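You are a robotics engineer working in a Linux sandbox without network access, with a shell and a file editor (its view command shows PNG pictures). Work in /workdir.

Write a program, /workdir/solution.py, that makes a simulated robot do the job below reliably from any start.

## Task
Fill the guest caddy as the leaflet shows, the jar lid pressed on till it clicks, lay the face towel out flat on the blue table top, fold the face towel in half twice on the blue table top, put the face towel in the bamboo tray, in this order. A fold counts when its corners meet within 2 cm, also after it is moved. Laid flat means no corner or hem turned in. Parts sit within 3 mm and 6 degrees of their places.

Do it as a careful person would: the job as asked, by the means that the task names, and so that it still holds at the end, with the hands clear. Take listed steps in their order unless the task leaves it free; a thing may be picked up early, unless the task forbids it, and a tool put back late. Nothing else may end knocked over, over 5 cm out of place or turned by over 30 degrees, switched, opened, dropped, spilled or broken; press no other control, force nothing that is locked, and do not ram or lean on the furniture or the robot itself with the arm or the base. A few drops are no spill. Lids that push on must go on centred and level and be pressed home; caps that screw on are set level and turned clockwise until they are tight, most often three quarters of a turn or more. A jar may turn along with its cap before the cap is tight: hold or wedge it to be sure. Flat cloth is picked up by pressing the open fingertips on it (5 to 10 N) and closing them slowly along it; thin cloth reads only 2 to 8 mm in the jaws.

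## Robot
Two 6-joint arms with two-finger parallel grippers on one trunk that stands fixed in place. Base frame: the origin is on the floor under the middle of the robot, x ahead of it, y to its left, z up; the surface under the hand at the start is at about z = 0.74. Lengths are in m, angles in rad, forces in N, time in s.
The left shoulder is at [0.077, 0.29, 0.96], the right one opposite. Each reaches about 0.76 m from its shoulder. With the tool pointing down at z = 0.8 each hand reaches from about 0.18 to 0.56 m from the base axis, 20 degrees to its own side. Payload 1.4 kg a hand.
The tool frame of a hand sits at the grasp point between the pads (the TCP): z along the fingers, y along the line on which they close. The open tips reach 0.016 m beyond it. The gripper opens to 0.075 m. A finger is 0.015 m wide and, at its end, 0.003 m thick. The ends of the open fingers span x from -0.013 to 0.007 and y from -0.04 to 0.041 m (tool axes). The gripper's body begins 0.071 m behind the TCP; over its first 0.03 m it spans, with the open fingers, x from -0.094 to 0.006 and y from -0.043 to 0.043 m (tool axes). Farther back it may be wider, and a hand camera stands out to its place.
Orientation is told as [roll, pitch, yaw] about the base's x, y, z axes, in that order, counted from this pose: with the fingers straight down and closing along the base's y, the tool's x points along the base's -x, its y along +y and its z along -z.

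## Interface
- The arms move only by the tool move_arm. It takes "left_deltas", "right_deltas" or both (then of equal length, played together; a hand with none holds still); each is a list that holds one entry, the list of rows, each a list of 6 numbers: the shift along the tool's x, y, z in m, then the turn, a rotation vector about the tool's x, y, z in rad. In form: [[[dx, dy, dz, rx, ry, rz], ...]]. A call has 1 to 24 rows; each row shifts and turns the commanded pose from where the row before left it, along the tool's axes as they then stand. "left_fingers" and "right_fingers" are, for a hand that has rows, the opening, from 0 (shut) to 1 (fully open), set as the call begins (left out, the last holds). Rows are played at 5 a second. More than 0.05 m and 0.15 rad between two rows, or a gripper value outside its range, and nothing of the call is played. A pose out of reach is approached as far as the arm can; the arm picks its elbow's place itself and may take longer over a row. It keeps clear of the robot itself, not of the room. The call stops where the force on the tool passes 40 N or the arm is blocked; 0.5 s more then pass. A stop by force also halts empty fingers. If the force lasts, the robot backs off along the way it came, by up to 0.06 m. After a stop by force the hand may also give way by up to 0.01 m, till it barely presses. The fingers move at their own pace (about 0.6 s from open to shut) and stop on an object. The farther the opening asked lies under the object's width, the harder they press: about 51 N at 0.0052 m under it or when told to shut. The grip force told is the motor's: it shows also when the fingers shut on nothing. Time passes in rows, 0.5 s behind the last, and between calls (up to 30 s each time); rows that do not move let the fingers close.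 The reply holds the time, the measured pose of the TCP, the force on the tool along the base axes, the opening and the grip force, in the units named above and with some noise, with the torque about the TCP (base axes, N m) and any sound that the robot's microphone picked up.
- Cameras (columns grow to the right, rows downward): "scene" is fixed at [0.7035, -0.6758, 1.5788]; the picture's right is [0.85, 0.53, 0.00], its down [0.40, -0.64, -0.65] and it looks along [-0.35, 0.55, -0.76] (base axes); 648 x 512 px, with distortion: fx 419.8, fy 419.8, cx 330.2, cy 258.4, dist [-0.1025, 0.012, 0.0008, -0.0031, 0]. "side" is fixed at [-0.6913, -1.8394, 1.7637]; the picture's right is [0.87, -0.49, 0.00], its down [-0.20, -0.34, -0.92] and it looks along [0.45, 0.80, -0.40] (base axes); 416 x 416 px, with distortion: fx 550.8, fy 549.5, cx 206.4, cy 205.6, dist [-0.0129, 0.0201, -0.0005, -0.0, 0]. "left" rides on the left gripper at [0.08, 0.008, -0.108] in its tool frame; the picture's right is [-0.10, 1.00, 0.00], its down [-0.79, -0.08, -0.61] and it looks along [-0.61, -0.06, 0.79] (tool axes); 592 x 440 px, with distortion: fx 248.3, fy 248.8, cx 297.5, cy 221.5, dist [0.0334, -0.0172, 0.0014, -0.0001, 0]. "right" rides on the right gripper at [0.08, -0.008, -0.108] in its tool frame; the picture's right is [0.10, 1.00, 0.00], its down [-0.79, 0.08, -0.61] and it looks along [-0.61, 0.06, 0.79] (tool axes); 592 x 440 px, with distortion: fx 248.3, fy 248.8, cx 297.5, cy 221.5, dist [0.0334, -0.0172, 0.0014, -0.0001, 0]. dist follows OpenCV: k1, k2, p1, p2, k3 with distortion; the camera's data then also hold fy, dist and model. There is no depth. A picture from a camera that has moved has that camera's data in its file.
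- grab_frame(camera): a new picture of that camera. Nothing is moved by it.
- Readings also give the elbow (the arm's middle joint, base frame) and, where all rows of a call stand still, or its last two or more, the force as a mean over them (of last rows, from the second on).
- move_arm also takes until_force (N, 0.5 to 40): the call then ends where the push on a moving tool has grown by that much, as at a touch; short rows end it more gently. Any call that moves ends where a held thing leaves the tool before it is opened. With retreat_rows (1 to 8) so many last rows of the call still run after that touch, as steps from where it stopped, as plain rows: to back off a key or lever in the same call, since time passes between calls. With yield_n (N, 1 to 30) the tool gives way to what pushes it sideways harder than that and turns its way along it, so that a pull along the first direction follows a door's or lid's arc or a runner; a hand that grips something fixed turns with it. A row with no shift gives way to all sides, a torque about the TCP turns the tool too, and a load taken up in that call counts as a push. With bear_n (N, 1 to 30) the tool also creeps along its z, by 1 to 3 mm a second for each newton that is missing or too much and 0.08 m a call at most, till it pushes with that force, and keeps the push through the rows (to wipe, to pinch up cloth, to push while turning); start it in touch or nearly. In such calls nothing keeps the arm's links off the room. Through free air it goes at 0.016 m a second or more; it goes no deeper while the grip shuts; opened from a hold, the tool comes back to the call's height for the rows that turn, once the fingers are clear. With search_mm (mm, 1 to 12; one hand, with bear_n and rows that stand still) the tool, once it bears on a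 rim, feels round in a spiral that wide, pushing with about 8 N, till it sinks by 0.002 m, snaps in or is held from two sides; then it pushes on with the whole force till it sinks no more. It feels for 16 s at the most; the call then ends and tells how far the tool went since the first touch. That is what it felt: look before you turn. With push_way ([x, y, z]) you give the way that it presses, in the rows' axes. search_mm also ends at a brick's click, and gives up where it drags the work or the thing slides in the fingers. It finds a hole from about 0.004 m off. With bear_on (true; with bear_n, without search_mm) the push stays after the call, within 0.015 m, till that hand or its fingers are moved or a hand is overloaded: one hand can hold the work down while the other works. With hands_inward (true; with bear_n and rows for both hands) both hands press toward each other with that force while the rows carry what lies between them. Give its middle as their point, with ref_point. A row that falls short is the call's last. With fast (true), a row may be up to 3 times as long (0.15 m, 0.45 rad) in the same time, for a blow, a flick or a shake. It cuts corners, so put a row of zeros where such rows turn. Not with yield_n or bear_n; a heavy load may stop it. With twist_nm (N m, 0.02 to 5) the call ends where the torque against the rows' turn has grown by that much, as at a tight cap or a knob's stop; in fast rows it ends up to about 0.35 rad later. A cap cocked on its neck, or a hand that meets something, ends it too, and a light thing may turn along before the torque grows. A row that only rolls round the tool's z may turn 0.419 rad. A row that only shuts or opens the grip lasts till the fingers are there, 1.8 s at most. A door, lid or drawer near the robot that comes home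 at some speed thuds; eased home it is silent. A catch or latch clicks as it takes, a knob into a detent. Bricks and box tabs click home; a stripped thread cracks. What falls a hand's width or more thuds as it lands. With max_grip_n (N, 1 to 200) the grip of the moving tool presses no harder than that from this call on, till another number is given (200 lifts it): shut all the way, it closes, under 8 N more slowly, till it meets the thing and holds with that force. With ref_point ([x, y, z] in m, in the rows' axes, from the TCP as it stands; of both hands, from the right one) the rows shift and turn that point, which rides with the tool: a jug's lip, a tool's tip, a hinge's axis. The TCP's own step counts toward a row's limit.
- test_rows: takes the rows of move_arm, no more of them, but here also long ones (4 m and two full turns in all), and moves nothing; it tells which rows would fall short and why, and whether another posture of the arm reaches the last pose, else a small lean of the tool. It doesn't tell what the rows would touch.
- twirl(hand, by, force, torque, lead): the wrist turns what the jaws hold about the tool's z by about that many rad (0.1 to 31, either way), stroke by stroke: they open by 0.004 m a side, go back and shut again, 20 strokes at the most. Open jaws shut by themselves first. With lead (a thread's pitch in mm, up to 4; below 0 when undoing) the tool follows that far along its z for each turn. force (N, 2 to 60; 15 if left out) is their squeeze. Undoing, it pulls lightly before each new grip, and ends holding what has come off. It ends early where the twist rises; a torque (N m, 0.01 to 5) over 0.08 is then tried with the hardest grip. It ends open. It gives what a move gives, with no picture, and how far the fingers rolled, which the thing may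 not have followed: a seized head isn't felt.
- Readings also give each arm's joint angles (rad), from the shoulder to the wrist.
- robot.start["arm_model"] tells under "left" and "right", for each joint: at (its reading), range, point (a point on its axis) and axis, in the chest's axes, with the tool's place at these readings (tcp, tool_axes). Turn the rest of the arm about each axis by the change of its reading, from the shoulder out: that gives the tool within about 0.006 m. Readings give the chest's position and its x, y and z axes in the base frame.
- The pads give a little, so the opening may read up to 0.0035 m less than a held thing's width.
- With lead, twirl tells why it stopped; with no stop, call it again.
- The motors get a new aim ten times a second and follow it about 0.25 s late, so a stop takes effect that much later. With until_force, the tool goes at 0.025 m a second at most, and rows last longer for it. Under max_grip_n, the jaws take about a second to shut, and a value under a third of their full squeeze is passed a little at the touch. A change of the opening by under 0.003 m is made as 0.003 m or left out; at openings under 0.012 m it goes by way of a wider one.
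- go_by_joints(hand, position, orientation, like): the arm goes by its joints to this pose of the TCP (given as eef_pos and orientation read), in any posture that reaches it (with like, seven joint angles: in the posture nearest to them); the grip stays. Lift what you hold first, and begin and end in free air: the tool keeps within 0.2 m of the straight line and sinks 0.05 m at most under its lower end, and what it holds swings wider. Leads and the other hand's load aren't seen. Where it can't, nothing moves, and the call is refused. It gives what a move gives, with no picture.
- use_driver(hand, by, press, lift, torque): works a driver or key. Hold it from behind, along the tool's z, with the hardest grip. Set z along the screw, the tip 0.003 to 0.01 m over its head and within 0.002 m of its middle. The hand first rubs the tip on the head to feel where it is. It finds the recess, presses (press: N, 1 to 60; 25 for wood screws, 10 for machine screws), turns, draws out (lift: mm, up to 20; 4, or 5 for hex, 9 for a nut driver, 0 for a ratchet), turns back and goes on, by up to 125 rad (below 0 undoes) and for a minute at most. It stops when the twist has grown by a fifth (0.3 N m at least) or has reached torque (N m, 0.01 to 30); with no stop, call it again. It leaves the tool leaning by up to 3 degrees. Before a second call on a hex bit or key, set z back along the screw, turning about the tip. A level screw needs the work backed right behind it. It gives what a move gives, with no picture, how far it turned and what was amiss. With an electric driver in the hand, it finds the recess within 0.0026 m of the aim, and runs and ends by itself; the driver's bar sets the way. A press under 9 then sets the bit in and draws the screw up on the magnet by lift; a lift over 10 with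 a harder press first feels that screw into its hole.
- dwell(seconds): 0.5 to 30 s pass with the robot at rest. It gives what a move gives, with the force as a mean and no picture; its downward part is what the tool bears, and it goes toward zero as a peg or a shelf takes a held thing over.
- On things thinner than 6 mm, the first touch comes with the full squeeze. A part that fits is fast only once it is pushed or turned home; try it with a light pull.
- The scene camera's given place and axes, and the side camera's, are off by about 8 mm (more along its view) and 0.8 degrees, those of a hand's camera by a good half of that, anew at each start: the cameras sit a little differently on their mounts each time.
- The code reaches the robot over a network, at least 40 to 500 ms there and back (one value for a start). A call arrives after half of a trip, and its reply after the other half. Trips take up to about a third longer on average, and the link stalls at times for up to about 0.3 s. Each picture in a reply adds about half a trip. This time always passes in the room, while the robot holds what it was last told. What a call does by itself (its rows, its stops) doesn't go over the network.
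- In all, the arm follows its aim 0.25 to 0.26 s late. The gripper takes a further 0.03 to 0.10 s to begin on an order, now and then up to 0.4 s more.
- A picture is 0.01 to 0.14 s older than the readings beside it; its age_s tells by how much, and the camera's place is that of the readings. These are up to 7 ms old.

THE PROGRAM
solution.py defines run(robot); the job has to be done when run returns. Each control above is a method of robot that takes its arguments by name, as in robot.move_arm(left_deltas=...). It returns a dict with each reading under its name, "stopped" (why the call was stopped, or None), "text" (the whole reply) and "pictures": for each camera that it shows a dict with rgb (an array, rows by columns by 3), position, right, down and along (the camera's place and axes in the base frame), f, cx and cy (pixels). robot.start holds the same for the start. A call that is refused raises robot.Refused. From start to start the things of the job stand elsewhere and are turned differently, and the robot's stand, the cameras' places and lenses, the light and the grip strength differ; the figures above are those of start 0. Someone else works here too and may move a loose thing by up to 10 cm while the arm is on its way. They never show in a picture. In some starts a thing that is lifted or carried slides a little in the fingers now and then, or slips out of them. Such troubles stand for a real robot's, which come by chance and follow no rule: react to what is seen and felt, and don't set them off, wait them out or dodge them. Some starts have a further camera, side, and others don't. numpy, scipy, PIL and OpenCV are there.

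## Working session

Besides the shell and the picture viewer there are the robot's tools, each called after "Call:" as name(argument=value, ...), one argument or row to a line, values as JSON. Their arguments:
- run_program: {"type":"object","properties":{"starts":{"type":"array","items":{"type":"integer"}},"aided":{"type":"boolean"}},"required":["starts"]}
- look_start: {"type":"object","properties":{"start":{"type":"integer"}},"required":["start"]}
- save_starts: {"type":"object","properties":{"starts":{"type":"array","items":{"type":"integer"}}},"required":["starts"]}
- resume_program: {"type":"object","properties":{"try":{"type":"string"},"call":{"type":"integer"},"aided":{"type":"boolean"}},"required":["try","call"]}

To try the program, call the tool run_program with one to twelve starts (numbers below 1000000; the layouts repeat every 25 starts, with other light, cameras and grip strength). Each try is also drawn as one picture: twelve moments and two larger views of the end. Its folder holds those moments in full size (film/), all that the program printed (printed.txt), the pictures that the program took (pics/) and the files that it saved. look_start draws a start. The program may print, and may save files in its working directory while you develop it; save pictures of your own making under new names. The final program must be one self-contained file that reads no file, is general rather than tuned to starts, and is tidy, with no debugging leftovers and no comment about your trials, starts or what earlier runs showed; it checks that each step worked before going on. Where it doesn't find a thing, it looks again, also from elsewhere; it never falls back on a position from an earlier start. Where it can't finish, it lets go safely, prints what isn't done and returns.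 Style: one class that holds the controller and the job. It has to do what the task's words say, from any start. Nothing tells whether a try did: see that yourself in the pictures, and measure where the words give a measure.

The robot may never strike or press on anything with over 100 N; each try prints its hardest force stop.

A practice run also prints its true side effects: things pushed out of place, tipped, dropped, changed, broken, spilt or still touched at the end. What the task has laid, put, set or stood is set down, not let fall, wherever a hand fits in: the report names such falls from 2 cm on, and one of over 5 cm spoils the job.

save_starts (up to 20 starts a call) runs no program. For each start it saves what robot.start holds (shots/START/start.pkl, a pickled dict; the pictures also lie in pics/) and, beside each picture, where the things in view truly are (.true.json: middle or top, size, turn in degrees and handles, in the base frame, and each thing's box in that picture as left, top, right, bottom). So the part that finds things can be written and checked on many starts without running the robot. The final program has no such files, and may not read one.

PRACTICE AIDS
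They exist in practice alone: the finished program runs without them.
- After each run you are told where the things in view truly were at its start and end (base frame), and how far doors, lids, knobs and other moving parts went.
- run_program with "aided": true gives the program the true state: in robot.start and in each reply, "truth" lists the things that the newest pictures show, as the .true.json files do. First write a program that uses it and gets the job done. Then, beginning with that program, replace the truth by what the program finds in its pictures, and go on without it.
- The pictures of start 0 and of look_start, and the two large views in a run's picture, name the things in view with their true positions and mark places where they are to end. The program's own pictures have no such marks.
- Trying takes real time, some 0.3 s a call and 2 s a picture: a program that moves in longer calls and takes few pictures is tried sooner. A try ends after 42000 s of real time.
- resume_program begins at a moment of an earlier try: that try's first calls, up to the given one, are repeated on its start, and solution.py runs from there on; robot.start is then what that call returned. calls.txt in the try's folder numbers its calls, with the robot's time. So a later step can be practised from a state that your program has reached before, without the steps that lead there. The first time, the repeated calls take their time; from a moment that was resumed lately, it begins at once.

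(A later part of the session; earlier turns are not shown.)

```bash
cd /workdir; cat src/35_cloth.py; cat dev/do7.txt; cat dev/rh.sh dev/x28r.py dev/xw.py dev/x26.py dev/build.sh dev/last.sh
```

```text
# ---------------------------------------------------------------------------- cloth

TOWEL = 0.295           # length of a hem
CLOTH = TABLE + 0.004   # level of a single layer
LAYER = 0.006           # how much each layer adds where the cloth lies loosely
PINCH = 0.042           # opening of the fingers as they come down on cloth
INSET = 0.017           # how far inside a corner they come down
DEEP = 0.075            # the same where both are to stand on the top layer, and take that alone
BITE = 0.017            # how much cloth the inner finger draws in as they shut across an edge
DRAG = 0.06             # how far the towel is dragged as it is laid, which unrolls its far hem
SHORT = 0.033           # how far short of the lower edge the fingers end the second fold
ALONG = 0.06            # how far from its hems the folded towel is held
LOOKS = 80              # how often the towel is looked at before the job is given up
SQUARE = np.array([[-0.5, 0.5], [-0.5, -0.5], [0.5, -0.5], [0.5, 0.5]])   # from the near left corner
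EDGE = 0.016            # least fall in brightness at a layer's edge
SQUEEZED = {1: 0.0018, 2: 0.0031, 4: 0.007}   # least opening of jaws that hold so many layers
# The stages in which a hand scoops up an edge of so many layers: its opening and roll, and how far
# inside the edge and how high over the table the middle of its fingers' ends is.
SCOOPS = {2: ((0.048, 0.25, 0.015, 0.006), (0.0, 0.25, 0.045, 0.0076)),
          4: ((0.07, 0.19, 0.026, 0.0066), (0.045, 0.31, 0.039, 0.007), (0.028, 0.52, 0.049, 0.007),
              (0.0, 0.52, 0.057, 0.01))}
# Turns of a hand from the way that leads into a corner, each with its cost.  The fingers shut
# square to a hem, since on the slant the weave gives; best across the hem that is lifted.
TWISTS = {-0.8: 0.0, 2.35: 0.1, 0.8: 1.2, -2.35: 1.3}
# How far inside the middle of a side a hand may take it, and how far turned; the best first.
SIDE_HOLDS = sorted(product((0.025, 0.035, 0.045), np.linspace(-0.6, 0.6, 9)),
                    key=lambda hold: hold[0] + 0.05 * abs(hold[1]))
# How the towel lies when flat, folded once, folded twice and stored: its sides, by how much they may
# be too short and too long, how far its outline may stray from them, how far its layers may end
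# apart at the corners where they are free, and the level of its edges.
Lie = namedtuple("Lie", "sides short long stray free gap level")
FLAT = Lie((TOWEL, TOWEL), 0.015, 0.03, 0.0095, {}, None, CLOTH)
HALF = Lie((TOWEL, 0.147), 0.013, 0.012, 0.014, {2: 0.016, 3: 0.016}, None, CLOTH + 0.003)
QUARTER = Lie((0.15, 0.15), 0.02, 0.025, 0.016, {2: 0.022}, 0.04, CLOTH + 0.008)
TURNED = Lie((0.15, 0.15), 0.022, 0.022, 0.016, {3: 0.019}, 0.018, CLOTH + 0.008)
STORED = Lie((0.15, 0.15), 0.025, 0.022, 0.018, {3: 0.019}, 0.018, CLOTH + 0.012)
PLAN = np.moveaxis(np.mgrid[0.08:0.9:0.001, -0.7:0.5:0.001], 0, -1)


def plan_map(views, images, z):
    """The views' images laid on the level z and blended, and where any view shows that level."""
    coarse = np.dstack([PLAN[2::5, 2::5], np.full_like(PLAN[2::5, 2::5, 0], z)])
    total, weight = np.zeros((2,) + PLAN.shape[:2], np.float32)
    for view, image in zip(views, images):
        pixels, far = (cv2.resize(values.astype(np.float32), PLAN.shape[1::-1])
                       for values in (project(view, coarse), norm(coarse - view.place)))
        shown = 1 - cv2.dilate(view.own, np.ones((7, 7), np.uint8)).astype(np.float32)
        shown[:2] = shown[-2:] = shown[:, :2] = shown[:, -2:] = 0.0
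        trust = sample(shown, pixels) / far ** 8
        total += trust * sample(image.astype(np.float32), pixels)
        weight += trust
    return total / np.maximum(weight, 1e-6), weight > 0


def straight_edge(before, after):
    """The ends of the longest straight line at which one map gives way to the other along x."""
    change = cv2.blur(np.roll(before, 5, 0) * np.roll(after, -5, 0), (3, 5))[:, ::4]
    points = PLAN[:, ::4][(change > 0.4) & (change == maximum_filter1d(change, 15, 0))]
    best = points[:0]
    for yaw in np.arange(-0.6, 0.6, 0.01):
        across = points @ yawed(yaw)[:2, 0]
        counts, limits = np.histogram(across, np.arange(-0.3, 1.2, 0.004))
        mine = points[np.abs(across - limits[np.argmax(counts[1:] + counts[:-1]) + 1]) < 0.005]
        best = max(best, mine, key=len)
    if len(best) < 25:
        return None
    middle, way = line_through(best[np.argsort(best[:, 1])])
    return middle + np.percentile((best - middle) @ way, [2, 98])[:, None] * way


def cloth_outline(views, z=CLOTH):
    """The towel's outline on the table, anticlockwise and a point a millimetre, or None.

    It holds what all views agree on, which leaves out cloth that only stands in the line of
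    sight.  seen tells for each point whether the views show what lies beyond it.
    """
    share, known = np.ones(PLAN.shape[:2], np.float32), np.zeros(PLAN.shape[:2], bool)
    for view in views:
        near = cv2.dilate(colour_mask(view, ["towel"]), np.ones((5, 5), np.uint8)) > 0.5
        yellow, shown = plan_map([view], [np.clip(-view.blue - view.red, 0, 1) * near], z)
        share, known = np.where(shown, np.minimum(share, yellow), share), known | shown
    mask = cv2.GaussianBlur(share * known, (0, 0), 1.0) > 0.5
    mask = cv2.morphologyEx(mask.astype(np.uint8), cv2.MORPH_OPEN, np.ones((3, 3), np.uint8))
    contours = cv2.findContours(mask, cv2.RETR_EXTERNAL, cv2.CHAIN_APPROX_NONE)[0]
    contour = max(contours, key=cv2.contourArea, default=None)
    if contour is None or cv2.contourArea(contour) < 1500:
        return None
    points = PLAN[0, 0] + 0.001 * gaussian_filter1d(contour[:, 0, ::-1].astype(float), 1.5, axis=0,
                                                    mode="wrap")
    area = cv2.contourArea(points.astype(np.float32), oriented=True)
    points = resampled(points if area > 0 else points[::-1], 0.001)[0]
    known = cv2.erode(known.astype(np.uint8), np.ones((9, 9), np.uint8))
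    i, j = np.round((points - PLAN[0, 0]) / 0.001).astype(int).T
    return Record(points=points, seen=known[i, j] > 0, area=abs(area), middle=points.mean(0))


def line_through(points):
    """A point on the line that fits the points best, and its way from the first to the last."""
    middle = points.mean(0)
    way = np.linalg.svd(points - middle, full_matrices=False)[2][0]
    return middle, way * np.sign(way @ (points[-1] - points[0]))


def crossing(line, other):
    (p, way), (q, other_way) = line, other
    normal = turned_left(other_way)
    return p + way * ((q - p) @ normal) / (way @ normal)


def bends(cloth, arm=18):
    """How far the outline turns to the left at each point, judged over arm millimetres."""
    ahead = np.roll(cloth.points, -arm, 0) - cloth.points
    behind = cloth.points - np.roll(cloth.points, arm, 0)
    return np.arctan2((turned_left(behind) * ahead).sum(1), (behind * ahead).sum(1))


def cloth_corners(cloth):
    """The outline's sharp corners in their order, each with the way that leads into the cloth
    and a doubt that it is a true corner which lies flat and alone."""
    turn, wide, corners = bends(cloth), bends(cloth, 45), []
    for i in np.flatnonzero((turn > 0.7) & (turn == maximum_filter1d(turn, 31, mode="wrap"))):
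        around = np.arange(i - 30, i + 31) % len(turn)
        if cloth.seen[around[18:-18]].all():
            points = cloth.points[around]
            inward = unit(unit(points[0] - points[30]) + unit(points[-1] - points[30]))
            doubt = 2 * max(0.0, 1.2 - turn[i], turn[i] - 2.0) + 2 * max(0.0, 1.3 - wide[i])
            corners.append(Record(index=i, xy=points[30], inward=inward, doubt=doubt, turn=turn[i]))
    return corners


def hems(cloth):
    """Pairs of corners that may be the ends of a hem, in the outline's order, each with a doubt."""
    corners, turn, found = cloth_corners(cloth), bends(cloth), []
    for a, b in permutations(corners, 2):
        between = np.arange(a.index, a.index + (b.index - a.index) % len(turn)) % len(turn)
        extra = 0.001 * len(between) - TOWEL
        if abs(extra) < 0.07:
            doubt = (0.8 * (a.doubt + b.doubt) + max(40 * extra, -20 * extra - 0.2, 0.0)
                     + 1.5 * max(0.0, turn[between[20:-20]].max() - 0.3))
            found.append(Record(ends=(a, b), middle=(a.xy + b.xy) / 2, doubt=doubt))
    return found


def near_corner(view, corner):
    """A sharp corner of a single layer, as a near view shows it."""
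    cloth = cloth_outline([view])
    if cloth is not None:
        misfit, xy = min(((norm(c.xy - corner.xy) + 0.015 * (c.doubt + norm(c.inward - corner.inward)),
                           tuple(c.xy)) for c in cloth_corners(cloth)), default=(np.inf, None))
        if misfit < 0.055:
            return np.array(xy)
        if norm(cloth.points - corner.xy).min() < 0.012:
            return corner.xy
    raise Trouble("the towel is not where it was seen")


def square_corner(view, corner, z=CLOTH):
    """Where the outermost edges of all layers would meet at a corner, as a near view shows it."""
    cloth, xy = cloth_outline([view], z), corner.xy
    sides = unit(corner.inward + np.outer([1.0, -1.0], turned_left(corner.inward)))
    for window in (0.08, 0.06, 0.05):
        local = np.empty((0, 2)) if cloth is None else (cloth.points[cloth.seen] - xy) @ sides.T
        local = local[(np.abs(local) < window).all(1)]
        if len(local) < 50:
            raise Trouble("the towel is not where it was seen")
        xy = xy + np.percentile(local, 8, axis=0) @ sides
    return xy


def top_corner(view, corner, z):
    """The corner of the top layer, near that of all layers.  Its edges are the innermost lines at
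    which the cloth gets suddenly darker."""
    shade = np.log(view.rgb[..., :2] + 4).mean(-1) + np.minimum(-view.blue - view.red, 0.5)
    sides = unit(corner.inward + np.outer([1.0, -1.0], turned_left(corner.inward)))
    sides = sides[np.argsort(np.abs(sides[:, 1]))]   # away from the hems, and from the open side
    along, slants = np.arange(0.008, 0.032, 0.001), np.linspace(-0.45, 0.45, 11)
    local = np.array([0.012, 0.012])
    for i in (1, 0, 1):
        across, steps = np.arange(-0.015, (0.028, 0.05)[i], 0.0005), []
        for slant in slants:
            grid = (corner.xy + (across[:, None] + slant * (along - 0.02))[..., None] * sides[i]
                    + (local[1 - i] + along)[:, None] * sides[1 - i])
            strip = sample(shade, project(view, np.insert(grid, 2, z, -1)))
            steps.append(np.percentile(gaussian_filter1d(strip, 2.0, 0, 1), 30, 1))
        step = np.max(steps, 0)
        sharp = step - np.minimum(np.roll(step, 8), np.roll(step, -8)).clip(0.0) > EDGE
        k = max(np.flatnonzero(sharp & (step == maximum_filter1d(step, 9))), default=30)
        local[i] = across[k] - 0.014 * slants[np.argmax(steps, 0)[k]] * (across[k] > 0.008)
    return corner.xy + local @ sides


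def quadrangle(cloth):
    """The four straight sides that fit the outline: their corners in order, and for each corner
    how far the cloth stays away from it; misfit is how far the outline strays from the sides."""
    points = cloth.points
    corners = cv2.boxPoints(cv2.minAreaRect((points * 1000).astype(np.float32))) / 1000.0
    corners = corners[np.argsort([heading(corner - cloth.middle) for corner in corners])]
    for _ in range(3):
        ways = np.roll(corners, -1, 0) - corners
        along = ((points[:, None] - corners) * ways).sum(-1) / norm(ways) ** 2
        off = np.abs(((points[:, None] - corners) * turned_left(unit(ways))).sum(-1))
        sides = []
        for i in range(4):
            mine = (off.argmin(1) == i) & (np.abs(along[:, i] - 0.5) < 0.42) & cloth.seen
            if mine.sum() < 30:
                return None
            sides.append(line_through(points[mine]))
        corners = np.array([crossing(sides[i - 1], sides[i]) for i in range(4)])
    corners = np.roll(corners, -np.argmin(corners @ [1.0, -1.0]), 0)
    return Record(corners=corners, sides=norm(np.roll(corners, -1, 0) - corners),
                  missing=norm(points[:, None] - corners).min(0),
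                  misfit=off.min(1)[cloth.seen].max())


def corners_of(points):
    """The corners of a rectangle, each with the way that halves its angle."""
    inward = unit(unit(np.roll(points, 1, 0) - points) + unit(np.roll(points, -1, 0) - points))
    return [Record(xy=xy, inward=way, turn=np.pi / 2) for xy, way in zip(points, inward)]


def leftwards(corners):
    """The way from the right side of a towel to its left."""
    return unit(corners[0] - corners[1] + corners[3] - corners[2])


def raggedness(cloth, corners, i):
    """How far the layers seem to end apart at a corner, by what is missing of that corner and by
    the steps in its outline."""
    sides = unit(corners[[i - 1, (i + 1) % 4]] - corners[i])
    local = (cloth.points - corners[i]) @ np.linalg.inv(sides)
    local = local[(np.abs(local) < 0.045).all(1)]
    hull = cv2.convexHull(local.astype(np.float32))
    step = max(cv2.pointPolygonTest(hull, point, True) for point in local.tolist())
    return (local - local.min(0)).sum(1).min() + 2 * step


def neat_corners(cloth, lie, slack=0.0):
    """The corners, from near left by way of near right, of a towel that lies neatly so; else None."""
    shape = quadrangle(cloth)
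    if (shape is None or cloth.seen.mean() < 0.9 or shape.misfit > lie.stray + slack
            or shape.missing.max() > 1.2 * lie.stray + slack):
        return None
    extra = shape.sides - np.tile(lie.sides, 2)
    if (extra.min() < -lie.short - slack or extra.max() > lie.long + slack
            or any(raggedness(cloth, shape.corners, i) > most + slack for i, most in lie.free.items())):
        return None
    return shape.corners


def swung(first, last, shares):
    """The two ends of a hem on their way from one place to another, at shares of that way."""
    (a, b), (c, d), shares = np.array(first)[:, :2], np.array(last)[:, :2], np.array(shares)
    angles = heading(b - a) + shares * wrap(heading(d - c) - heading(b - a))
    lengths = norm(b - a) + shares * (norm(d - c) - norm(b - a))
    half = (lengths / 2 * np.array([np.cos(angles), np.sin(angles)])).T
    middles = (a + b + np.outer(shares, c + d - a - b)) / 2
    return middles - half, middles + half
p=J.fold_again(q,None); stack(J,"f2"); shot(J)
q=again(J,p); log("GAP",im(J.layer_gap(q,QUARTER))); shot(J)
STEP[:]="tray",0
p=J.turn_over(q,None); stack(J,"turned"); shot(J)
q=again(J,p); shot(J); log("GAP",im(J.layer_gap(q,TURNED))); shot(J)
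p=J.put_in_tray(q,None); shot(J)
ORDER[1]=J.things["tray"].p[:2]; AX[:]=[-1,0],[0,1]; stack(J,"tray")
q=quadrangle(J.see_towel(p,STORED.level)).corners; shot(J)
log("GAP",im(J.layer_gap(q,STORED))); shot(J)
#!/bin/bash
cd /workdir/dev; python rs2.py ${2:-056_start301} ${3:-69} x28r.py "DO='''$(cat $1)'''"; date +%T
def stack(J, tag):
    c = tw(J)
    if ORDER[0] is None:
        ORDER[0] = np.argsort(c[:, 2]); 
        if ((c[ORDER[0][2], :2] - c[ORDER[0][3], :2]) @ AX[1]) > 0: ORDER[0] = ORDER[0][[0, 1, 3, 2]]
< truncated lines 276-305 >
...tip = spot.tip + at(side * left, 0)
    bite, beside = J.scoop(spot, ahead, 4, opening, depth, None, rise) @ np.array([ahead, left]).T
    J.carry({hand: [J.tip(hand) + at(far * ahead, height) for far, height in ((0.02, 0.06), (0.07, 0.16 - bite), (0.09, 0.2 - bite))]},
            {hand: np.array([*spot.attitude[:2], 0.22])}, 0.015); stack(J, 'hang')
    hanging, floor = 0.15 - bite, 0.0
    if into is None: end, floor = q[1] + bite * ahead + beside * left, -.005
    else:
        ahead, left = J.tray_ways(); end = into + (bite - 0.084) * ahead + (beside - 0.074) * left
    def lead(stations, roll, step, **options):
        J.carry({hand: [at(end + share * hanging * ahead, TABLE + height + floor) for share, height in stations]},
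                {hand: np.array([heading(ahead) - np.pi / 2, spot.attitude[1], roll])}, step, **options)
    k = 1 + drag / hanging
    lead([(k, hanging + 0.06)], 0.3, 0.02, rest=3); stack(J, 'over')
    lead([(k, hanging + 0.03), (0.87, 0.92 * hanging), (0.38, 0.48 * hanging), (0.13, 0.035), (0.0, 0.027)], 0.5, 0.012); stack(J, 'laid')
    J.let_slip({hand: -(bite + 0.002) * ahead}); stack(J, 'free')
def again(J, q): return quadrangle(J.see_towel(q, QUARTER.level)).corners
def staged(J, q, stages, press=7.0, along=0.05, out=0.008, pics=True, stay=1.0):
    """stages: opening, roll; stay: share of the travel that the lower finger does"""
    hand, left = 'right', leftwards(q); near = turned_left(left); o, r = stages[0][:2]
    spot = J.edge_spot(q[2], left, along * near, r, o); spot.tip = spot.tip + at((0.008 - out) * left, 0)
    J.sight({hand: spot}, partial(square_corner, z=TABLE + .014), OPENING)
    J.press_on({hand: pose_of(spot)}, o, press, .028); stack(J, 'down')
    low = spot.tip[:2] - o / 2 * np.cos(r) * left; span = o * np.cos(r)
    for w, roll, *z in stages[1:]:
        ww = max(w, .008); xy = low + stay * (span - ww * np.cos(roll)) * left + ww / 2 * np.cos(roll) * left
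        up = z[0] if z else max(ww * np.sin(roll), .012)
        qq = reach(J.true_arm(hand), *tip_at(at(xy, TABLE + up - ww / 2 * np.sin(roll)), tool_axes(*spot.attitude[:2], roll)))[0]
        way = qq + J.give(hand, qq, -press * UP) - J.aims[hand]
        J.play({hand: J.aims[hand] + np.outer([0.5, 1.0, 1.0] + [1.0] * 2 * (w == 0), way)}, {hand: w}, max_grip_n=50.0); stack(J, 'st%d' % (w * 1000))
        if pics: SHOTS.append(J.robot.grab_frame(camera='right')['pictures']['right']['rgb'])
    bite, beside = (J.tip(hand)[:2] - spot.corners[0].xy) @ np.array([left, near]).T
    return spot, bite, beside
SHOTS = []
def back(J, q, spot, bite, beside, length=None, roll=0.5, rel_open=0.03, low=0.022):
    hand, left = 'right', leftwards(q); bite = length or bite; hanging = 0.15 - bite
    J.carry({hand: [J.tip(hand) + at(far * left, height) for far, height in ((0.02, 0.06), (0.07, 0.16 - bite), (0.09, 0.2 - bite))]},
            {hand: np.array([*spot.attitude[:2], 0.22])}, 0.015, rest=8); stack(J, 'hang')
    SHOTS.append(J.robot.grab_frame(camera='right')['pictures']['right']['rgb'])
    end = q[2] + bite * left + beside * turned_left(left)
    def lead(stations, roll, step, **options):
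        J.carry({hand: [at(end + share * hanging * left, TABLE + height - .005) for share, height in stations]}, {hand: np.array([*spot.attitude[:2], roll])}, step, **options)
    lead([(1.12, hanging + 0.06), (1.12, hanging + 0.03), (0.87, 0.92 * hanging), (0.38, 0.48 * hanging), (0.13, 0.035), (0.0, low + .005)], roll, 0.012); stack(J, 'laid')
    J.let_slip({hand: -(bite + 0.002) * left}, rel_open); stack(J, 'free')
    SHOTS.append(J.robot.grab_frame(camera='right')['pictures']['right']['rgb'])
    cv2.imwrite('shots.png', np.hstack([s[40:400, 130:470, ::-1] for s in SHOTS]))
def shot(J): SHOTS.append(J.robot.grab_frame(camera='right')['pictures']['right']['rgb']); cv2.imwrite('shots.png', np.vstack([np.hstack([s[40:400:2, 130:470:2, ::-1] for s in (SHOTS + [SHOTS[0] * 0] * 8)[i:i + 8]]) for i in range(0, len(SHOTS), 8)]))
def release(J, way, opening, low, path=((.02, .004), (.04, .02), (.05, .06))):
    h = 'right'; t = at(J.tip(h)[:2], TABLE + low); att = {h: J.attitude(h)}
    J.carry({h: [t]}, att, .01, fingers={h: opening}, rest=2); stack(J, 'open'); shot(J)
    J.carry({h: [t + at(f * way, z) for f, z in path]}, att, .009); stack(J, 'free'); shot(J)
def carry4(J, q, spot, bite, beside, length, into=None, roll=.5, low=.022):
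    hand, left = 'right', leftwards(q); hanging = 0.15 - length
    J.carry({hand: [J.tip(hand) + at(far * left, height) for far, height in ((0.02, 0.06), (0.07, 0.16 - length), (0.09, 0.2 - length))]},
            {hand: np.array([*spot.attitude[:2], 0.22])}, 0.015, rest=3); stack(J, 'hang')
    end, ahead, floor = q[2] + length * left + beside * turned_left(left), left, 0
    if into is not None:
        ahead = J.tray_ways()[0]; end = into + (length - 0.08) * ahead + (beside - 0.074) * turned_left(ahead); floor = .005
        AX[:] = turned_left(ahead), ahead; ORDER[1] = into - .1 * ahead - .1 * turned_left(ahead)
    def lead(stations, roll, step, **options):
        J.carry({hand: [at(end + share * hanging * ahead, TABLE + height - .005 + floor) for share, height in stations]}, {hand: np.array([heading(ahead) - np.pi / 2, spot.attitude[1], roll])}, step, **options)
    lead([(1.12, hanging + 0.06)], .3, .02, rest=3)
    lead([(1.12, hanging + 0.03), (0.87, 0.92 * hanging), (0.38, 0.48 * hanging), (0.13, 0.035), (0.0, low + .005)], roll, 0.012); stack(J, 'laid'); shot(J)
    return -ahead
def halfs(J, tag):
    c = tw(J)[ORDER[0]]; L = (c[:, :2] - ORDER[1]) @ AX.T; t = J.tip('right')
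    log('%-8s' % tag, 'TR-BR', im(L[1] - L[0]), 'TL-BL', im(L[2] - L[3]), 'BR', im(L[0]), 'BL', im(L[3]), 'z', im(c[:, 2] - TABLE), 'tip', im([*(t[:2] - ORDER[1]) @ AX.T, t[2] - TABLE]), 'j', mm(J.reading['right_opening']))
def pull(J, half, opening, side, back, extra, force=6.0, lift=.012):
    h, left = 'right', leftwards(half); ahead = -turned_left(left)
    spot = J.spot(h, corners_of(half)[2:3], at(half[2] + (opening / 2 + side) * left - back * ahead, HALF.level), heading(ahead), opening=opening)
    J.park('left'); J.sight({h: spot}, partial(square_corner, z=HALF.level), OPENING); pose = pose_of(spot)
    J.press_on({h: pose}, opening, force, .02); halfs(J, 'down')
    J.grip({h: 0.0}, max_grip_n=50.0); halfs(J, 'shut'); shot(J)
    p, axes = raised(pose, lift)
    J.move({h: [(p, axes), (p - at(extra * left, 0), axes)]}, step=.006, rest=1); halfs(J, 'pulled')
    J.withdraw([h]); halfs(J, 'free'); shot(J)
def half_again(J, q): return quadrangle(J.see_towel(q, HALF.level)).corners
def main(robot):
    J = resumed(robot); STEP[:] = 'x', 0
    cloth = cloth_outline([J.look('right')], HALF.level); q = quadrangle(cloth).corners
    AX[1] = leftwards(q); AX[0] = turned_left(AX[1]); c = tw(J)
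    o = np.argsort((c[:, :2] @ AX[1])); r, l = o[:2][np.argsort(c[o[:2], 2])], o[2:][np.argsort(-c[o[2:], 2])]
    ORDER[:] = np.r_[r, l], c[r[0], :2]; halfs(J, 'start')
    exec(DO, globals(), dict(J=J, q=q))
run = tapped(main)

import os, re, functools, zlib
def im(v): return (np.asarray(v) * 1000).round().astype(int).tolist()
def jaws(J): return mm([J.reading[h + '_opening'] for h in HANDS])
def tw(J):
    J.robot.grab_frame(camera='scene'); t = J.robot.thing('face towel')
    return None if t is None else np.array(t['own_corners'])
def rel(J, tag):
    c = tw(J)
    if c is None: return log(tag, 'no truth')
    d = norm(c[:, None, :2] - c[:, :2])
    log(tag, im(c), 'open', J.robot.thing('face towel')['lies_open'], 'near', im(np.sort(d, 1)[:, 1]), 'wide', im(d.max()), jaws(J), [im(J.tip(h)) for h in HANDS if J.tip(h)[2] < .795])
    return c
STEP = ['', 0]
def stage(name, tag):
    f = getattr(GuestCaddyJob, name)
    def g(J, *a, **k):
        STEP[:] = tag, 0
        if tag == 'lay': log('LAY', {h: (im(o.take.tip[:2]), o.take.attitude.round(2).tolist(), o.put.attitude[:2].round(2).tolist()) for h, o in a[0].items()})
        else: log('STEP', tag, a[2:] if tag == 'tug' else '')
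        try: return f(J, *a, **k)
        except Trouble as e: log('TROUBLE', tag, e); raise
        finally: rel(J, tag + '.end')
    setattr(GuestCaddyJob, name, g)
for n, t in dict(lay='lay', tug='tug', fold_once='f1', fold_again='f2', put_in_tray='tray', put_cloth_down='down').items(): stage(n, t)
def after(name, tags):
    f = getattr(GuestCaddyJob, name)
    def g(J, *a, **k):
        r = f(J, *a, **k); STEP[1] += 1
        if STEP[0] in tags and inspect.stack()[1].function != 'let_slip': rel(J, '%s.%s%d' % (STEP[0], name[0], STEP[1]))
        return r
    setattr(GuestCaddyJob, name, g)
after('pinch', ('lay', 'f1', 'tug')); after('scoop', ('f2', 'even', 'tray')); after('carry', ('f2', 'even', 'tray'))
def _seen(J, cl, *a):
    q = quadrangle(cl); rel(J, 'look')
    return f"neat {[n for n, lie in enumerate((FLAT, HALF, QUARTER, STORED)) if neat_corners(cl, lie) is not None]} seen {cl.seen.mean():.2f} area {cl.area:.4f} " + (f"{im(q.corners)} sides {im(q.sides)} missing {im(q.missing)} misfit {im(q.misfit)} rag {[im(raggedness(cl, q.corners, i)) for i in (1, 2, 3)] if q.missing.max() < .03 else ''}" if q else '') + f" hems {[round(float(h.doubt), 1) for h in sorted(hems(cl), key=lambda h: h.doubt)[:3]]}"
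spy('see_towel', _seen)
def _logged(f):
    def g(v, c, *a, **k):
        r = f(v, c, *a, **k); log('near', v.hand, im(r), im(r - c.xy)); return r
    return g
near_corner = _logged(near_corner); square_corner = _logged(square_corner)
LIMIT = [14]
_see = GuestCaddyJob.see_towel
def see_towel(J, *a):
    LIMIT[0] -= 1
    if LIMIT[0] < 0: raise SystemError('limit')
    return _see(J, *a)
GuestCaddyJob.see_towel = see_towel
def start_number(robot):
    m = re.search(r'start(\d+)', os.getcwd()); log('cwd', os.getcwd())
    return int(m.group(1)) if m else zlib.crc32(repr(robot.start['left_joint angles']).encode() + repr(robot.start['right_eef_pos']).encode())
def vary(name, **k):
    log('VARIANT', name, k); setattr(GuestCaddyJob, name, functools.partialmethod(getattr(GuestCaddyJob, name), **k))
def towel_job(robot):
    J = GuestCaddyJob(robot)
    J.find(['caddy', 'tray'], HANDS)
    for n in SEATS:
        t = true_of(J, n)
        if t: J.things[n] = Record(p=t[0], axes=yawed(t[1]))
    return J
# towel cycles: wipes and four-layer scoops with variants, laid back on the table, then the real tray
T_END = 900
RNG = [None]
def pick(*v): return v[RNG[0].integers(len(v))]
_see2 = GuestCaddyJob.see_towel
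def see_towel(J, *a):
    if _T[0] > T_END + 110 * (STEP[0] in ('f1', 'f2', 'tray')): raise SystemError('limit')
    return _see2(J, *a)
GuestCaddyJob.see_towel = see_towel
_lf, _scoop, _pit, _neaten, _top, _press = GuestCaddyJob.lift_folded, GuestCaddyJob.scoop, GuestCaddyJob.put_in_tray, GuestCaddyJob.neaten, top_corner, GuestCaddyJob.press_on
JOB = [None, 'table']
LIFTS = dict(A=(.056, .43, .040), B=(.062, .39, .048), C=(.060, .40, .044, .70), D=(.044, .60, .036), E=(.060, .55, .044))
def lift_folded(J, quarter):
    k = pick(*LIFTS); v = LIFTS[k]; v = (*v, None)[:4] + (pick(.8, .5),); log('VARIANT lift', k, v[4])
    return _lf(J, quarter, *v)
def scoop(J, spot, inward, *a):
    r = _scoop(J, spot, inward, *a); log('BITE', im([r @ inward, r @ turned_left(inward)]), 'pitch', spot.attitude[1], 'corner', im(spot.corners[0].xy)); return r
def top_corner(view, corner, z):
    r = _top(view, corner, z); log('NEARVIEW', JOB[1], 'corner', im(corner.xy), 'top', im(r), 'gap', im(norm(r - corner.xy))); rel(JOB[0], 'wipe.see'); return r
def press_on(J, *a):
    _press(J, *a)
    if inspect.stack()[1].function == 'neaten': rel(J, 'wipe.press'); log('F', J.force('right'))
_go = GuestCaddyJob.go
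def go(J, *a, **k):
    if inspect.stack()[1].function == 'neaten': rel(J, 'wipe.done')
    return _go(J, *a, **k)
def neaten(J, corners, i, level):
    force = pick(2.5, 5.0, 8.0); JOB[:] = J, 'table' if i == 2 else 'tray'; log('NEATEN', JOB[1], force)
    try: return _neaten(J, corners, i, level, force)
    except Trouble as e:
        log('NEATEN failed', e)
        if i == 1 or true_w(J) > .03: raise
def true_w(J):
    c = tw(J); return 1.0 if c is None else norm(c[:, None, :2] - c[:, :2]).max()
def lay_back(J, first, bite, beside, pitch):
    ahead, hanging = leftwards(first), 0.15 - bite
    end = first[2] + bite * ahead + beside * turned_left(ahead)
    def lead(stations, roll, step, **options):
        J.carry({'right': [at(end + share * hanging * ahead, TABLE + height - .005) for share, height in stations]},
                {'right': np.array([heading(ahead) - np.pi / 2, pitch, roll])}, step, **options)
    lead([(1.12, hanging + 0.06)], 0.3, 0.02, rest=3)
    lead([(1.12, hanging + 0.03), (0.87, 0.92 * hanging), (0.38, 0.48 * hanging), (0.13, 0.035), (0.0, 0.027)], 0.5, 0.012)
    J.let_slip({'right': -(bite + 0.002) * ahead})
CYCLES = [0]
def put_in_tray(J, quarter, square):
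    first = quarter
    while CYCLES[0] < 4:
        CYCLES[0] += 1; STEP[:] = 'even', 0; log('STEP even')
        try:
            J.neaten(quarter, 2, QUARTER.level); rel(J, 'even.n')
            lay_back(J, first, *J.lift_folded(quarter))
        except Trouble as e:
            log('TROUBLE even', e); J.put_cloth_down(square)
        rel(J, 'even.end')
        cloth = J.see_towel(first, QUARTER.level); quarter = neat_corners(cloth, QUARTER, 0.012)
        if quarter is None or true_w(J) > .032: raise Trouble('spoilt')
    return _pit(J, quarter, square)
_f2 = GuestCaddyJob.fold_again
def fold_again(J, *a):
    CYCLES[0] = 0; return _f2(J, *a)
_nc = neat_corners
def neat_corners(cloth, lie, slack=0.0):
    return _nc(cloth, lie, slack + (0.004 if lie is QUARTER or lie is STORED else 0.0))
for _n in ('lift_folded', 'scoop', 'put_in_tray', 'neaten', 'press_on', 'go', 'fold_again'): setattr(GuestCaddyJob, _n, globals()[_n])
def main(robot):
    n = start_number(robot); LIMIT[0] = 100; RNG[0] = np.random.default_rng(n)
    if n % 25 in (1, 6, 15):
        J = towel_job(robot)
    else:
        J = GuestCaddyJob(robot); J.look_around()
        for name in SEATS: J.seat_part(name)
        log('PARTS', [n + in_seat(J, n)[1:] for n in SEATS])
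    while True:
        J.do_towel(); rel(J, 'END')
        if _T[0] > T_END - 250: break
        with suppress(Trouble):
            cloth = J.see_towel(J.things['tray'].p[:2] + ring(0.1, 0.1, 0.0, 0.0, 4)[:, :2], STORED.level)
            J.shake_out(cloth, J.towel_place(), cloth.middle + [0.1, 0.1], DEEP)
    J.park(*HANDS)
run = tapped(main)
#!/bin/bash
# usage: build.sh [experiment files...]; with none: the clean solution
cd /workdir
if [ $# -eq 0 ]; then cat src/*.py > solution.py; else cat src/*.py dev/harness.py "$@" > solution.py; fi
python -m py_compile solution.py && wc -l solution.py
#!/bin/bash
cd /workdir; date +%T; d=$(ls -dt runs/* | head -1); echo $d; grep -vE 'settle|grip|near right' $d/log.txt | sed 's/, /,/g' | grep -vE "^  " | cut -c1-150
```

```bash
cd /workdir; cat src/50_core.py src/90_job.py src/00_head.py
```

```text
# ---------------------------------------------------------------------------- the controller

# What the filter holds.  For each arm: the lasting and the passing errors of its joint readings,
# the turn and shift of its camera on the mount, and the shift of the whole arm.  Then x, y and
# yaw of the caddy and of the tray.
LASTING = {"left": np.arange(0, 6), "right": np.arange(21, 27)}
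PASSING = {"left": np.arange(6, 12), "right": np.arange(27, 33)}
MOUNT = {"left": np.arange(12, 18), "right": np.arange(33, 39)}
SHIFT = {"left": np.arange(18, 21), "right": np.arange(39, 42)}
LANDMARK = {"caddy": np.arange(42, 45), "tray": np.arange(45, 48)}
PASSING_SPREAD = np.array([0.0015, 0.002, 0.002, 0.002, 0.002, 0.003])

STIFFNESS = np.array([80.0, 80.0, 80.0, 40.0, 10.0, 10.0])   # of the joints, N m per rad
LAG = np.array([0.004, 0.016, 0.009, 0.01, 0.007, 0.007])    # of a joint behind its aim, rad

# Where the hands look from at first: x, y, yaw and pitch.
LOOKOUTS = {
    "left": [(0.38, 0.26, 0.0, 0.25), (0.37, 0.42, 1.2, 0.0), (0.36, 0.2, -1.1, 0.0),
             (0.27, 0.44, 0.1, 0.0)],
    "right": [(0.29, -0.36, 0.0, 0.05), (0.39, -0.42, -0.9, 0.0), (0.38, -0.34, 0.9, 0.0),
              (0.39, -0.08, 0.8, 0.25)]}
PITCHES = (0.0, 0.15, 0.3, 0.45, 0.6, 0.7, -0.2, -0.4, -0.6)


class GuestCaddyJob:
    """The robot's controller, and the job in terms of it."""

    def __init__(self, robot):
        self.robot, self.reading = robot, robot.start
        chest = np.array(robot.start["chest position"])
        self.arms = {hand: chain(robot.start["arm_model"][hand], chest) for hand in HANDS}
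        self.aims = {hand: self.angles(hand) for hand in HANDS}
        self.adrift = set()
        self.sag, self.lag = dict.fromkeys(HANDS, np.zeros(6)), dict.fromkeys(HANDS, LAG)
        self.last_seen = dict(self.aims)
        self.mean, self.spread = np.zeros(48), np.zeros((48, 48))
        self.cameras, self.table = {}, {}
        for hand in HANDS:
            self.reset(LASTING[hand], [0.02, 0.02, 0.025, 0.05, 0.05, 0.05])
            self.reset(SHIFT[hand], [0.003] * 3)
            # Straight ahead of the shoulder the readings put the TCP within millimetres, so the
            # two errors largely cancel there.
            arm = self.arms[hand]
            ahead = reach(arm, at(arm.points[0] + [0.34, 0.0, 0.0], TABLE + 0.06), DOWN)[0]
            tcp, _, *joints = forward(arm, ahead)
            tie = np.eye(len(self.mean))
            tie[np.ix_(SHIFT[hand], LASTING[hand])] = -jacobian(tcp, *joints)[3:]
            self.spread = tie @ self.spread @ tie.T
            self.reset(PASSING[hand], PASSING_SPREAD)
            self.reset(MOUNT[hand], [0.008] * 3 + [0.005] * 3)
            view = make_view(robot.start["pictures"][hand])
            p, axes = self.read_pose(hand)
            self.cameras[hand] = ((view.place - p) @ axes, view.axes @ axes)
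            self.table[hand] = np.array([130.0, 145.0, 160.0])
        self.fingers_seen = set()
        self.things, self.held = {}, {}
        self.seated, self.shifted, self.heard = [], [], []
        self.table_front = self.leaflet = self.heap = None
        self.had_mishap = False
        self.cloth = np.empty((0, 2))
        self.tried = []   # where the towel was taken and let go since it was last shaken out

    # ------------------------------------------------------------------------ where the arms are

    def read_pose(self, hand):
        turn = Rotation.from_euler("xyz", self.reading[hand + "_orientation"])
        return np.array(self.reading[hand + "_eef_pos"]), turn.as_matrix() @ DOWN

    def angles(self, hand, pose=None):
        """The joint angles that go with a pose as it is read, by default the present one."""
        arm = self.arms[hand]
        near = np.array(self.reading[hand + "_joint angles"])[arm.used]
        return inverse(arm, *(pose or self.read_pose(hand)), near, margin=-0.1)[0]

    def true_arm(self, hand):
        """The chain that turns the angles read into the true pose."""
        arm, shift = self.arms[hand], self.mean[SHIFT[hand]]
        zero = arm.zero - self.mean[LASTING[hand]] - self.mean[PASSING[hand]]
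        return Record(**{**vars(arm), "zero": zero, "points": arm.points + shift,
                         "tcp": arm.tcp + shift})

    def pose(self, hand):
        """The TCP and the tool's axes as they truly are."""
        return forward(self.true_arm(hand), self.angles(hand))[:2]

    def reset(self, entries, spread, mean=0.0):
        self.spread[entries, :] = self.spread[:, entries] = 0.0
        self.spread[entries, entries] = np.square(spread)
        self.mean[entries] = mean

    def learn(self, slope, before, fit):
        """Takes a fit into the filter; before is the covariance that the fit began with."""
        gain = self.spread @ slope.T @ np.linalg.inv(before)
        self.mean += gain @ fit.twist
        self.spread -= gain @ (before - fit.spread) @ gain.T
        self.spread = (self.spread + self.spread.T) / 2
        for name, entries in LANDMARK.items():
            if name in self.things:
                x, y, yaw = self.mean[entries]
                self.things[name] = Record(p=np.array([x, y, TABLE]), axes=yawed(yaw))
        self.things.update({name: self.seat(name) for name in self.seated})

    def place_camera(self, view):
        """Gives a hand's view the place that its camera truly had, as far as that is known."""
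        view.tcp, view.tool, *view.joints = forward(self.true_arm(view.hand), view.angles)
        (place, axes), mount = self.cameras[view.hand], self.mean[MOUNT[view.hand]]
        view.place = view.tcp + view.tool @ (place + mount[3:])
        view.axes = axes @ rot(mount[:3]).T @ view.tool.T

    def view_slope(self, view, p, rides=False):
        """How the filter's entries turn and shift a thing at p in the view."""
        slope, hand = np.zeros((6, len(self.mean))), view.hand
        slope[:3, MOUNT[hand][:3]] = slope[3:, MOUNT[hand][3:]] = -view.tool
        slope[3:, MOUNT[hand][:3]] = skew(p - view.place) @ view.tool
        if not rides:
            slope[:, LASTING[hand]] = slope[:, PASSING[hand]] = -jacobian(p, *view.joints)
            slope[3:, SHIFT[hand]] = -np.eye(3)
        return slope

    # ------------------------------------------------------------------------ looking

    def picture(self, hand):
        """A picture from a hand at rest; the best of a few where they come overexposed."""
        views, (place, axes) = [], self.cameras[hand]
        for _ in range(4):
            view = make_view(self.robot.grab_frame(camera=hand)["pictures"][hand])
            tool = view.axes.T @ axes
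            view.hand, view.angles = hand, self.angles(hand, (view.place - tool @ place, tool))
            if np.abs(view.angles - self.angles(hand)).max() > 0.015:
                self.reading, views = self.robot.dwell(seconds=0.7), []
                continue
            views.append(view)
            if glare(view) < 0.12:
                break
        return min(views or [view], key=glare)

    def look(self, hand):
        """A new picture from a hand, with all that it tells of the arm's errors taken in."""
        view = self.picture(hand)
        kept = np.exp(-np.abs(view.angles - self.last_seen[hand]).max() / 0.3)
        entries = PASSING[hand]
        self.mean[entries] *= kept
        self.spread[entries, :] *= kept
        self.spread[:, entries] *= kept
        self.spread[entries, entries] += (1.05 - kept ** 2) * PASSING_SPREAD ** 2
        self.last_seen[hand] = view.angles
        self.place_camera(view)
        balance(view, self.table[hand])
        view.own = hand_mask(view, self.reading[hand + "_opening"])
        colour = table_colour(view)
        self.table[hand] = self.table[hand] if colour is None else colour
        balance(view, self.table[hand])
        if hand not in self.fingers_seen and self.reading[hand + "_opening"] > 0.074:
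            self.see_fingers(view)
        view.own = hand_mask(view, self.reading[hand + "_opening"])
        view.landmarks = [name for name in LANDMARK if self.see_landmark(view, name)]
        return view

    def see_fingers(self, view):
        slope = self.view_slope(view, view.tcp, rides=True)
        before = slope @ self.spread @ slope.T + np.diag([0.004] * 3 + [0.0005] * 3) ** 2
        fit = fit_fingers(view, view.tcp, view.tool, before)
        if fit.share > 0.8:
            self.learn(slope, before, fit)
            self.place_camera(view)
            self.fingers_seen.add(view.hand)

    def covered(self, view, *but):
        """Mask of what hides other things in the view: the robot and the parts."""
        things = [(name, thing.p, thing.axes) for name, thing in self.things.items()
                  if name in SEATS and name not in but and name not in self.held]
        for name, grip in self.held.items():
            if name not in but and grip.hand == view.hand:
                things.append((name, view.tcp + view.tool @ grip.p, view.tool @ grip.axes))
        return hidden_by(view, things)

    def see_landmark(self, view, name):
        """Fits the caddy or the tray where it is known to be; failing that, wherever it shows."""
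        hidden, entries = self.covered(view), LANDMARK[name]
        mask = colour_mask(view, SHAPES[name].colours)
        if name in self.things:
            thing = self.things[name]
            shown = overlap(view, name, mask, hidden, thing.p, thing.axes)[1]
            if shown < 0.12:
                return False
            self.spread[entries, entries] += np.square([0.0002, 0.0002, 0.001])
            found = locate(view, name, [self.mean[entries]], hidden)
            if any(self.fit_landmark(view, name, hidden, start) for start in (found, thing) if start):
                return True
            if shown < 0.3:
                return False
        found = locate(view, name, blob_seeds(view, name, hidden, on_table), hidden)
        if found is None or found.score < 0.45:
            return False
        saved = self.mean.copy(), self.spread.copy(), dict(self.things)
        yaw = wrap(heading(found.axes[:, 0]), min(SHAPES[name].period, np.pi))
        for half_turn in (0.0, np.pi)[:1 + (name == "caddy")]:
            found.axes = yawed(yaw + half_turn)
            self.reset(entries, [0.1, 0.1, 0.3], [*found.p[:2], yaw + half_turn])
            self.things[name] = found
            if self.fit_landmark(view, name, hidden, found, least=130):
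                return True
        self.mean, self.spread, self.things = saved
        return False

    def fit_landmark(self, view, name, hidden, start, least=50):
        thing = self.things[name]
        slope = self.view_slope(view, thing.p)
        slope[[3, 4, 2], LANDMARK[name]] = 1.0
        before = slope @ self.spread @ slope.T + np.diag([0.001] * 3 + [0.0002] * 3) ** 2
        fit = fit_thing(view, name, thing.p, thing.axes, before, hidden, start)
        surprise = fit.twist @ np.linalg.solve(before, fit.twist)
        if fit.share < 0.6 or fit.count < least or surprise > 60:
            return False
        self.learn(slope, before, fit)
        self.place_camera(view)
        return True

    # ------------------------------------------------------------------------ the job

    def look_around(self):
        with suppress(Trouble):
            self.find([*LANDMARK, *SEATS], HANDS)
        if any(name not in self.things for name in LANDMARK):
            raise Trouble("cannot find the caddy and the tray")
        self.park("right")

    def do_job(self):
        steps = [("find the things", self.look_around)]
        steps += [(f"put the {name} in its place", partial(self.seat_part, name)) for name in SEATS]
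        steps += [("fold the towel and put it in the tray", self.do_towel)]
        try:
            while steps:
                steps[0][1]()
                del steps[0]
        except (Trouble, self.robot.Refused) as trouble:
            print(f"Giving up: {trouble}.  Not done:", "; ".join(words for words, _ in steps))
        else:
            print("The job is done.")
        with suppress(Trouble, self.robot.Refused):
            if self.held:
                self.free_hand()
            self.park(*HANDS)


def run(robot):
    GuestCaddyJob(robot).do_job()
"""Fills the guest caddy, then lays the face towel flat, folds it twice and puts it in the tray.

All poses are in the base frame.  The arms' readings and the cameras' mounts are a few degrees
off, so one Kalman filter learns their errors from the outlines of the caddy and the tray; each
grasp and each insertion is then aimed from a picture taken just before it.
"""
from collections import namedtuple
from contextlib import suppress
from functools import partial
from itertools import permutations, product
from types import SimpleNamespace as Record

import cv2
import numpy as np
from scipy.ndimage import gaussian_filter, gaussian_filter1d, map_coordinates, maximum_filter1d
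from scipy.spatial.distance import cdist
from scipy.spatial.transform import Rotation

TABLE = 0.74
UP = np.array([0.0, 0.0, 1.0])
OPENING = 0.075
HANDS = ("left", "right")
SIDE = {"left": 1.0, "right": -1.0}
OTHER = {"left": "right", "right": "left"}


class Trouble(Exception):
    """A step that cannot be done as things stand."""
```

```bash
cd /workdir; head -12 dev/x28r.py; cat dev/rs2.py; cat dev/ed.py; cat dev/harness.py; d=$(ls -d runs/072*); grep -vE 'settle|grip|near right' $d/log.txt | sed 's/, /,/g' | cut -c1-170 | tail -30; sed -n 100,108p $d/calls.txt | cut -c1-200
```

```text
def stack(J, tag):
    c = tw(J)
    if ORDER[0] is None:
        ORDER[0] = np.argsort(c[:, 2]); 
        if ((c[ORDER[0][2], :2] - c[ORDER[0][3], :2]) @ AX[1]) > 0: ORDER[0] = ORDER[0][[0, 1, 3, 2]]
        ORDER[1] = c[ORDER[0][0], :2]
    c = c[ORDER[0]]; L = (c[:, :2] - ORDER[1]) @ AX.T; t = J.tip('right')
    log('%-8s' % tag, 'w', im(norm(c[:, None, :2] - c[:, :2]).max()), 'f', im(L[:, 0]), 'o', im(L[:, 1]), 'z', im(c[:, 2] - TABLE), 'tip', im([*(t[:2] - ORDER[1]) @ AX.T, t[2] - TABLE]), 'j', mm(J.reading['right_opening']), 'F', J.force('right').round().tolist())
    return c
ORDER = [None, None]; AX = np.zeros((2, 2))
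def place(q, f, o, z): return at(q[2] + f * AX[0] + o * AX[1], TABLE + z)
def brush(J, q, f, o0, o1, z, roll=0.0, opening=0.0, z1=None):
# rs.py RUN CALL exp.py 'VAR=...' : builds solution.py that goes on from the state saved just before look CALL+1
from lib import *
import base64,zlib,os
r,n,exp=sys.argv[1:4]; n=int(n); D=pickle.load(open(next(f for f in [f'/workdir/runs/{r}/log.pkl']+sorted(glob.glob('/workdir/runs/*_start'+r.split('start')[1]+'/log.pkl'))[::-1] if os.path.exists(f)),'rb')); S=states(r)
st=pickle.loads(S[n+1]); st['arms']=D.get('arms') or GuestCaddyJob(Fake(D['start'])).arms
src=''.join(open(f).read() for f in sorted(glob.glob('/workdir/src/*.py'))+['/workdir/dev/'+x for x in ('harness.py','spy.py','xw.py')])
src+=f'''
import base64, zlib
{sys.argv[4] if len(sys.argv)>4 else ''}
def resumed(robot):
    J = GuestCaddyJob.__new__(GuestCaddyJob); vars(J).update(pickle.loads(zlib.decompress(base64.b64decode({base64.b64encode(zlib.compress(pickle.dumps(st)))!r}))))
    J.robot = robot; _T[1] = {n}; robot.calls += [('none', {{}}, {{}})] * {n}; EXTRA.update(arms=J.arms); return J
'''+open('/workdir/dev/'+exp).read()
compile(src,'x','exec'); open('/workdir/solution.py','w').write(src)
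def edit(p,*pairs):
    p='/workdir/'+p; s=open(p).read()
    for pr in pairs:
        if len(pr)==2:
            assert s.count(pr[0])>=1,(p,pr[0]); s=s.replace(*pr)
        else:
            a=s.index(pr[0]); b=s.index(pr[1],a+1) if pr[1] else len(s); s=s[:a]+pr[2]+s[b:]
    open(p,'w').write(s)


# ============================================================================ DEV HARNESS
import pickle, time, traceback, inspect
np.set_printoptions(precision=3, suppress=True, linewidth=200)
_LOG = open('log.txt', 'w')
_T = [0.0, 0]; EXTRA = {}
def log(*a):
    print('[%d %.0f]' % (_T[1], _T[0]), *a, file=_LOG, flush=True)
class Tap:
    def __init__(s, robot):
        s.r = robot; s.start = robot.start; s.Refused = robot.Refused; s.calls = []; s.truth = robot.start.get('truth')
    def __getattr__(s, name):
        f = getattr(s.r, name)
        def call(**kw):
            t0 = time.process_time()
            r = f(**kw)
            _T[1] += 1; _T[0] = r.get('time_s', _T[0])
            if r.get('truth'): s.truth = r['truth']
            rr = dict(r)
            if r.get('pictures'):
                rr['pictures'] = {c: {**p, 'rgb': cv2.imencode('.png', np.ascontiguousarray(p['rgb']))[1]} for c, p in r['pictures'].items()}
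            s.calls.append((name, kw, rr))
            if r.get('stopped'): log('STOP', r['stopped'])
            for line in r['text'].split('\n'):
                if 'heard' in line or 'first touch' in line or 'out of reach' in line: log('TEXT', line[:300])
            return r
        return call
    def thing(s, name):
        return next((t for t in s.truth or [] if t['name'] == name), None)
def tapped(main):
    def run(robot):
        tap = Tap(robot)
        try:
            main(tap)
        except Exception:
            log(traceback.format_exc()); print(traceback.format_exc()[-90:])
        pickle.dump(dict(start=robot.start, calls=tap.calls, **EXTRA), open('log.pkl', 'wb'))
    return run
[86 160] f2.c3 [[446,-304,776],[448,-322,750],[445,-321,744],[431,-287,784]] open 0.27 near [17,3,3,23] wide 39 [74.5,4.1] [[404,-288,762]]
[89 165] f2.end [[445,-314,757],[448,-322,750],[445,-321,744],[442,-301,765]] open 0.27 near [7,3,3,13] wide 22 [74.5,24.1] []
[90 165] f2       w 22 f [-2,-5,-1,2] o [2,1,9,22] z [4,10,17,25] tip [42,-21,80] j 24.1 F [-0.0,1.0,-2.0]
[94 168] look [[445,-314,757],[448,-322,750],[445,-321,744],[442,-301,765]] open 0.27 near [7,3,3,13] wide 22 [74.5,75.1] []
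[94 168] see_towel neat [2,3] seen 1.00 area 0.0222 [[313,-165],[298,-314],[443,-319],[465,-170]] sides [149,146,151,151] missing [4,2,1,5] misfit 3 rag [5,4,9] hems [1.4
[96 171] GAP [-3,21]
[105 182] STOP stopped in row 3 (right hand): the held thing left the tool; the commanded pose is now the measured one
[108 186] scoop    w 20 f [1,-3,0,2] o [10,10,16,30] z [3,9,17,25] tip [63,-20,71] j 56.4 F [-0.0,0.0,-3.0]
[108 186] Traceback (most recent call last):
  File "solution.py",line 2550,in run
    main(tap)
    ~~~~^^^^^
  File "solution.py",line 2813,in main
    exec(DO,globals(),dict(J=J,q=q))
    ~~~~^^^^^^^^^^^^^^^^^^^^^^^^^^^^^^^
  File "<string>",line 4,in <module>
  File "solution.py",line 2435,in turn_over
    return self.move_folded(quarter,2,quarter[3] + 0.01 * left,left,TABLE)
           ~~~~~~~~~~~~~~~~^^^^^^^^^^^^^^^^^^^^^^^^^^^^^^^^^^^^^^^^^^^^^^^^^^^
  File "solution.py",line 2411,in move_folded
                         ~~~~~~~~~~^^^^^^^^^^^^^^^^^^^^^^^^^^^^^^^^^^^^^
  File "solution.py",line 2726,in scoop
    try: r = _scoop(J,*a); log('bite',im(r[1] @ AX.T),r[0]); return r
             ~~~~~~^^^^^^^
  File "solution.py",line 2650,in g
    r = f(J,*a,**k); STEP[1] += 1
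  File "solution.py",line 2143,in scoop
    raise Trouble(stop or "missed a layer of the towel")
<run_path>.Trouble: stopped in row 3 (right hand): the held thing left the tool; the commanded pose is now the measured one

100 174.2 s move_arm
101 175.5 s move_arm
102 176.7 s move_arm
103 179.0 s move_arm
104 180.3 s move_arm
105 181.9 s move_arm
106 183.2 s move_arm
107 186.3 s move_arm
108 186.4 s grab_frame
```

```bash
cd /workdir/dev; python - <<'E'
from ed import edit
edit('src/70_towel.py',
("""        corner, stop = spot.corners[0].xy, None
""","""        corner = spot.corners[0].xy
"""),
("""            stop = stop or self.play({hand: self.aims[hand] + np.outer(shares, way)}, {hand: opening},
                                     max_grip_n=50.0)
        if stop or not""","""            stop = self.play({hand: self.aims[hand] + np.outer(shares, way)}, {hand: opening},
                             max_grip_n=50.0)
            if stop and SLIPPED not in stop:   # loose cloth may come and go between open fingers
                break
        if stop or not"""))
E
grep -n "left the tool" ../src/*.py; sed -n 1,30p ../src/37_body.py
```

```text
# ---------------------------------------------------------------------------- keeping clear

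TIP = np.array([0.001, 0.0, 0.016])   # middle of the fingers' ends, in the tool frame
PAD = np.array([-0.002, 0.0, 0.016])  # where the pads take a part, at their ends


def block(x, y, z, step=0.018):
    """Points all over a box, given by its ranges."""
    lines = [np.linspace(low, high, int((high - low) / step) + 2) for low, high in (x, y, z)]
    return np.array(list(product(*lines)))


HAND_BODY = np.vstack([
    block((-0.094, 0.007), (-0.046, 0.046), (-0.1, -0.06)),
    block((-0.076, -0.012), (-0.032, 0.032), (-0.22, -0.1), 0.03),
    block((-0.022, 0.022), (-0.03, 0.03), (-0.025, 0.0), 0.015) @ rot([0.0, 0.66, 0.0])
    + [0.08, 0.0, -0.108],
    block((0.0, 0.055), (-0.012, 0.012), (-0.145, -0.115))])
# Cuts through a finger: z, how far its front stands out along -x, and its thickness.
FINGER_CUTS = [(0.016, 0.006, 0.003), (0.008, 0.014, 0.0045), (-0.004, 0.026, 0.007),
               (-0.014, 0.037, 0.011), (-0.024, 0.048, 0.015), (-0.035, 0.062, 0.025),
               (-0.045, 0.075, 0.035), (-0.06, 0.094, 0.035)]
FINGER = np.vstack([block((-front, 0.008), (0.0, thick), (z, z), 0.01)
                    for z, front, thick in FINGER_CUTS])


def hand_points(p, axes, opening):
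    finger = FINGER + [0.0, opening / 2, 0.0]
```

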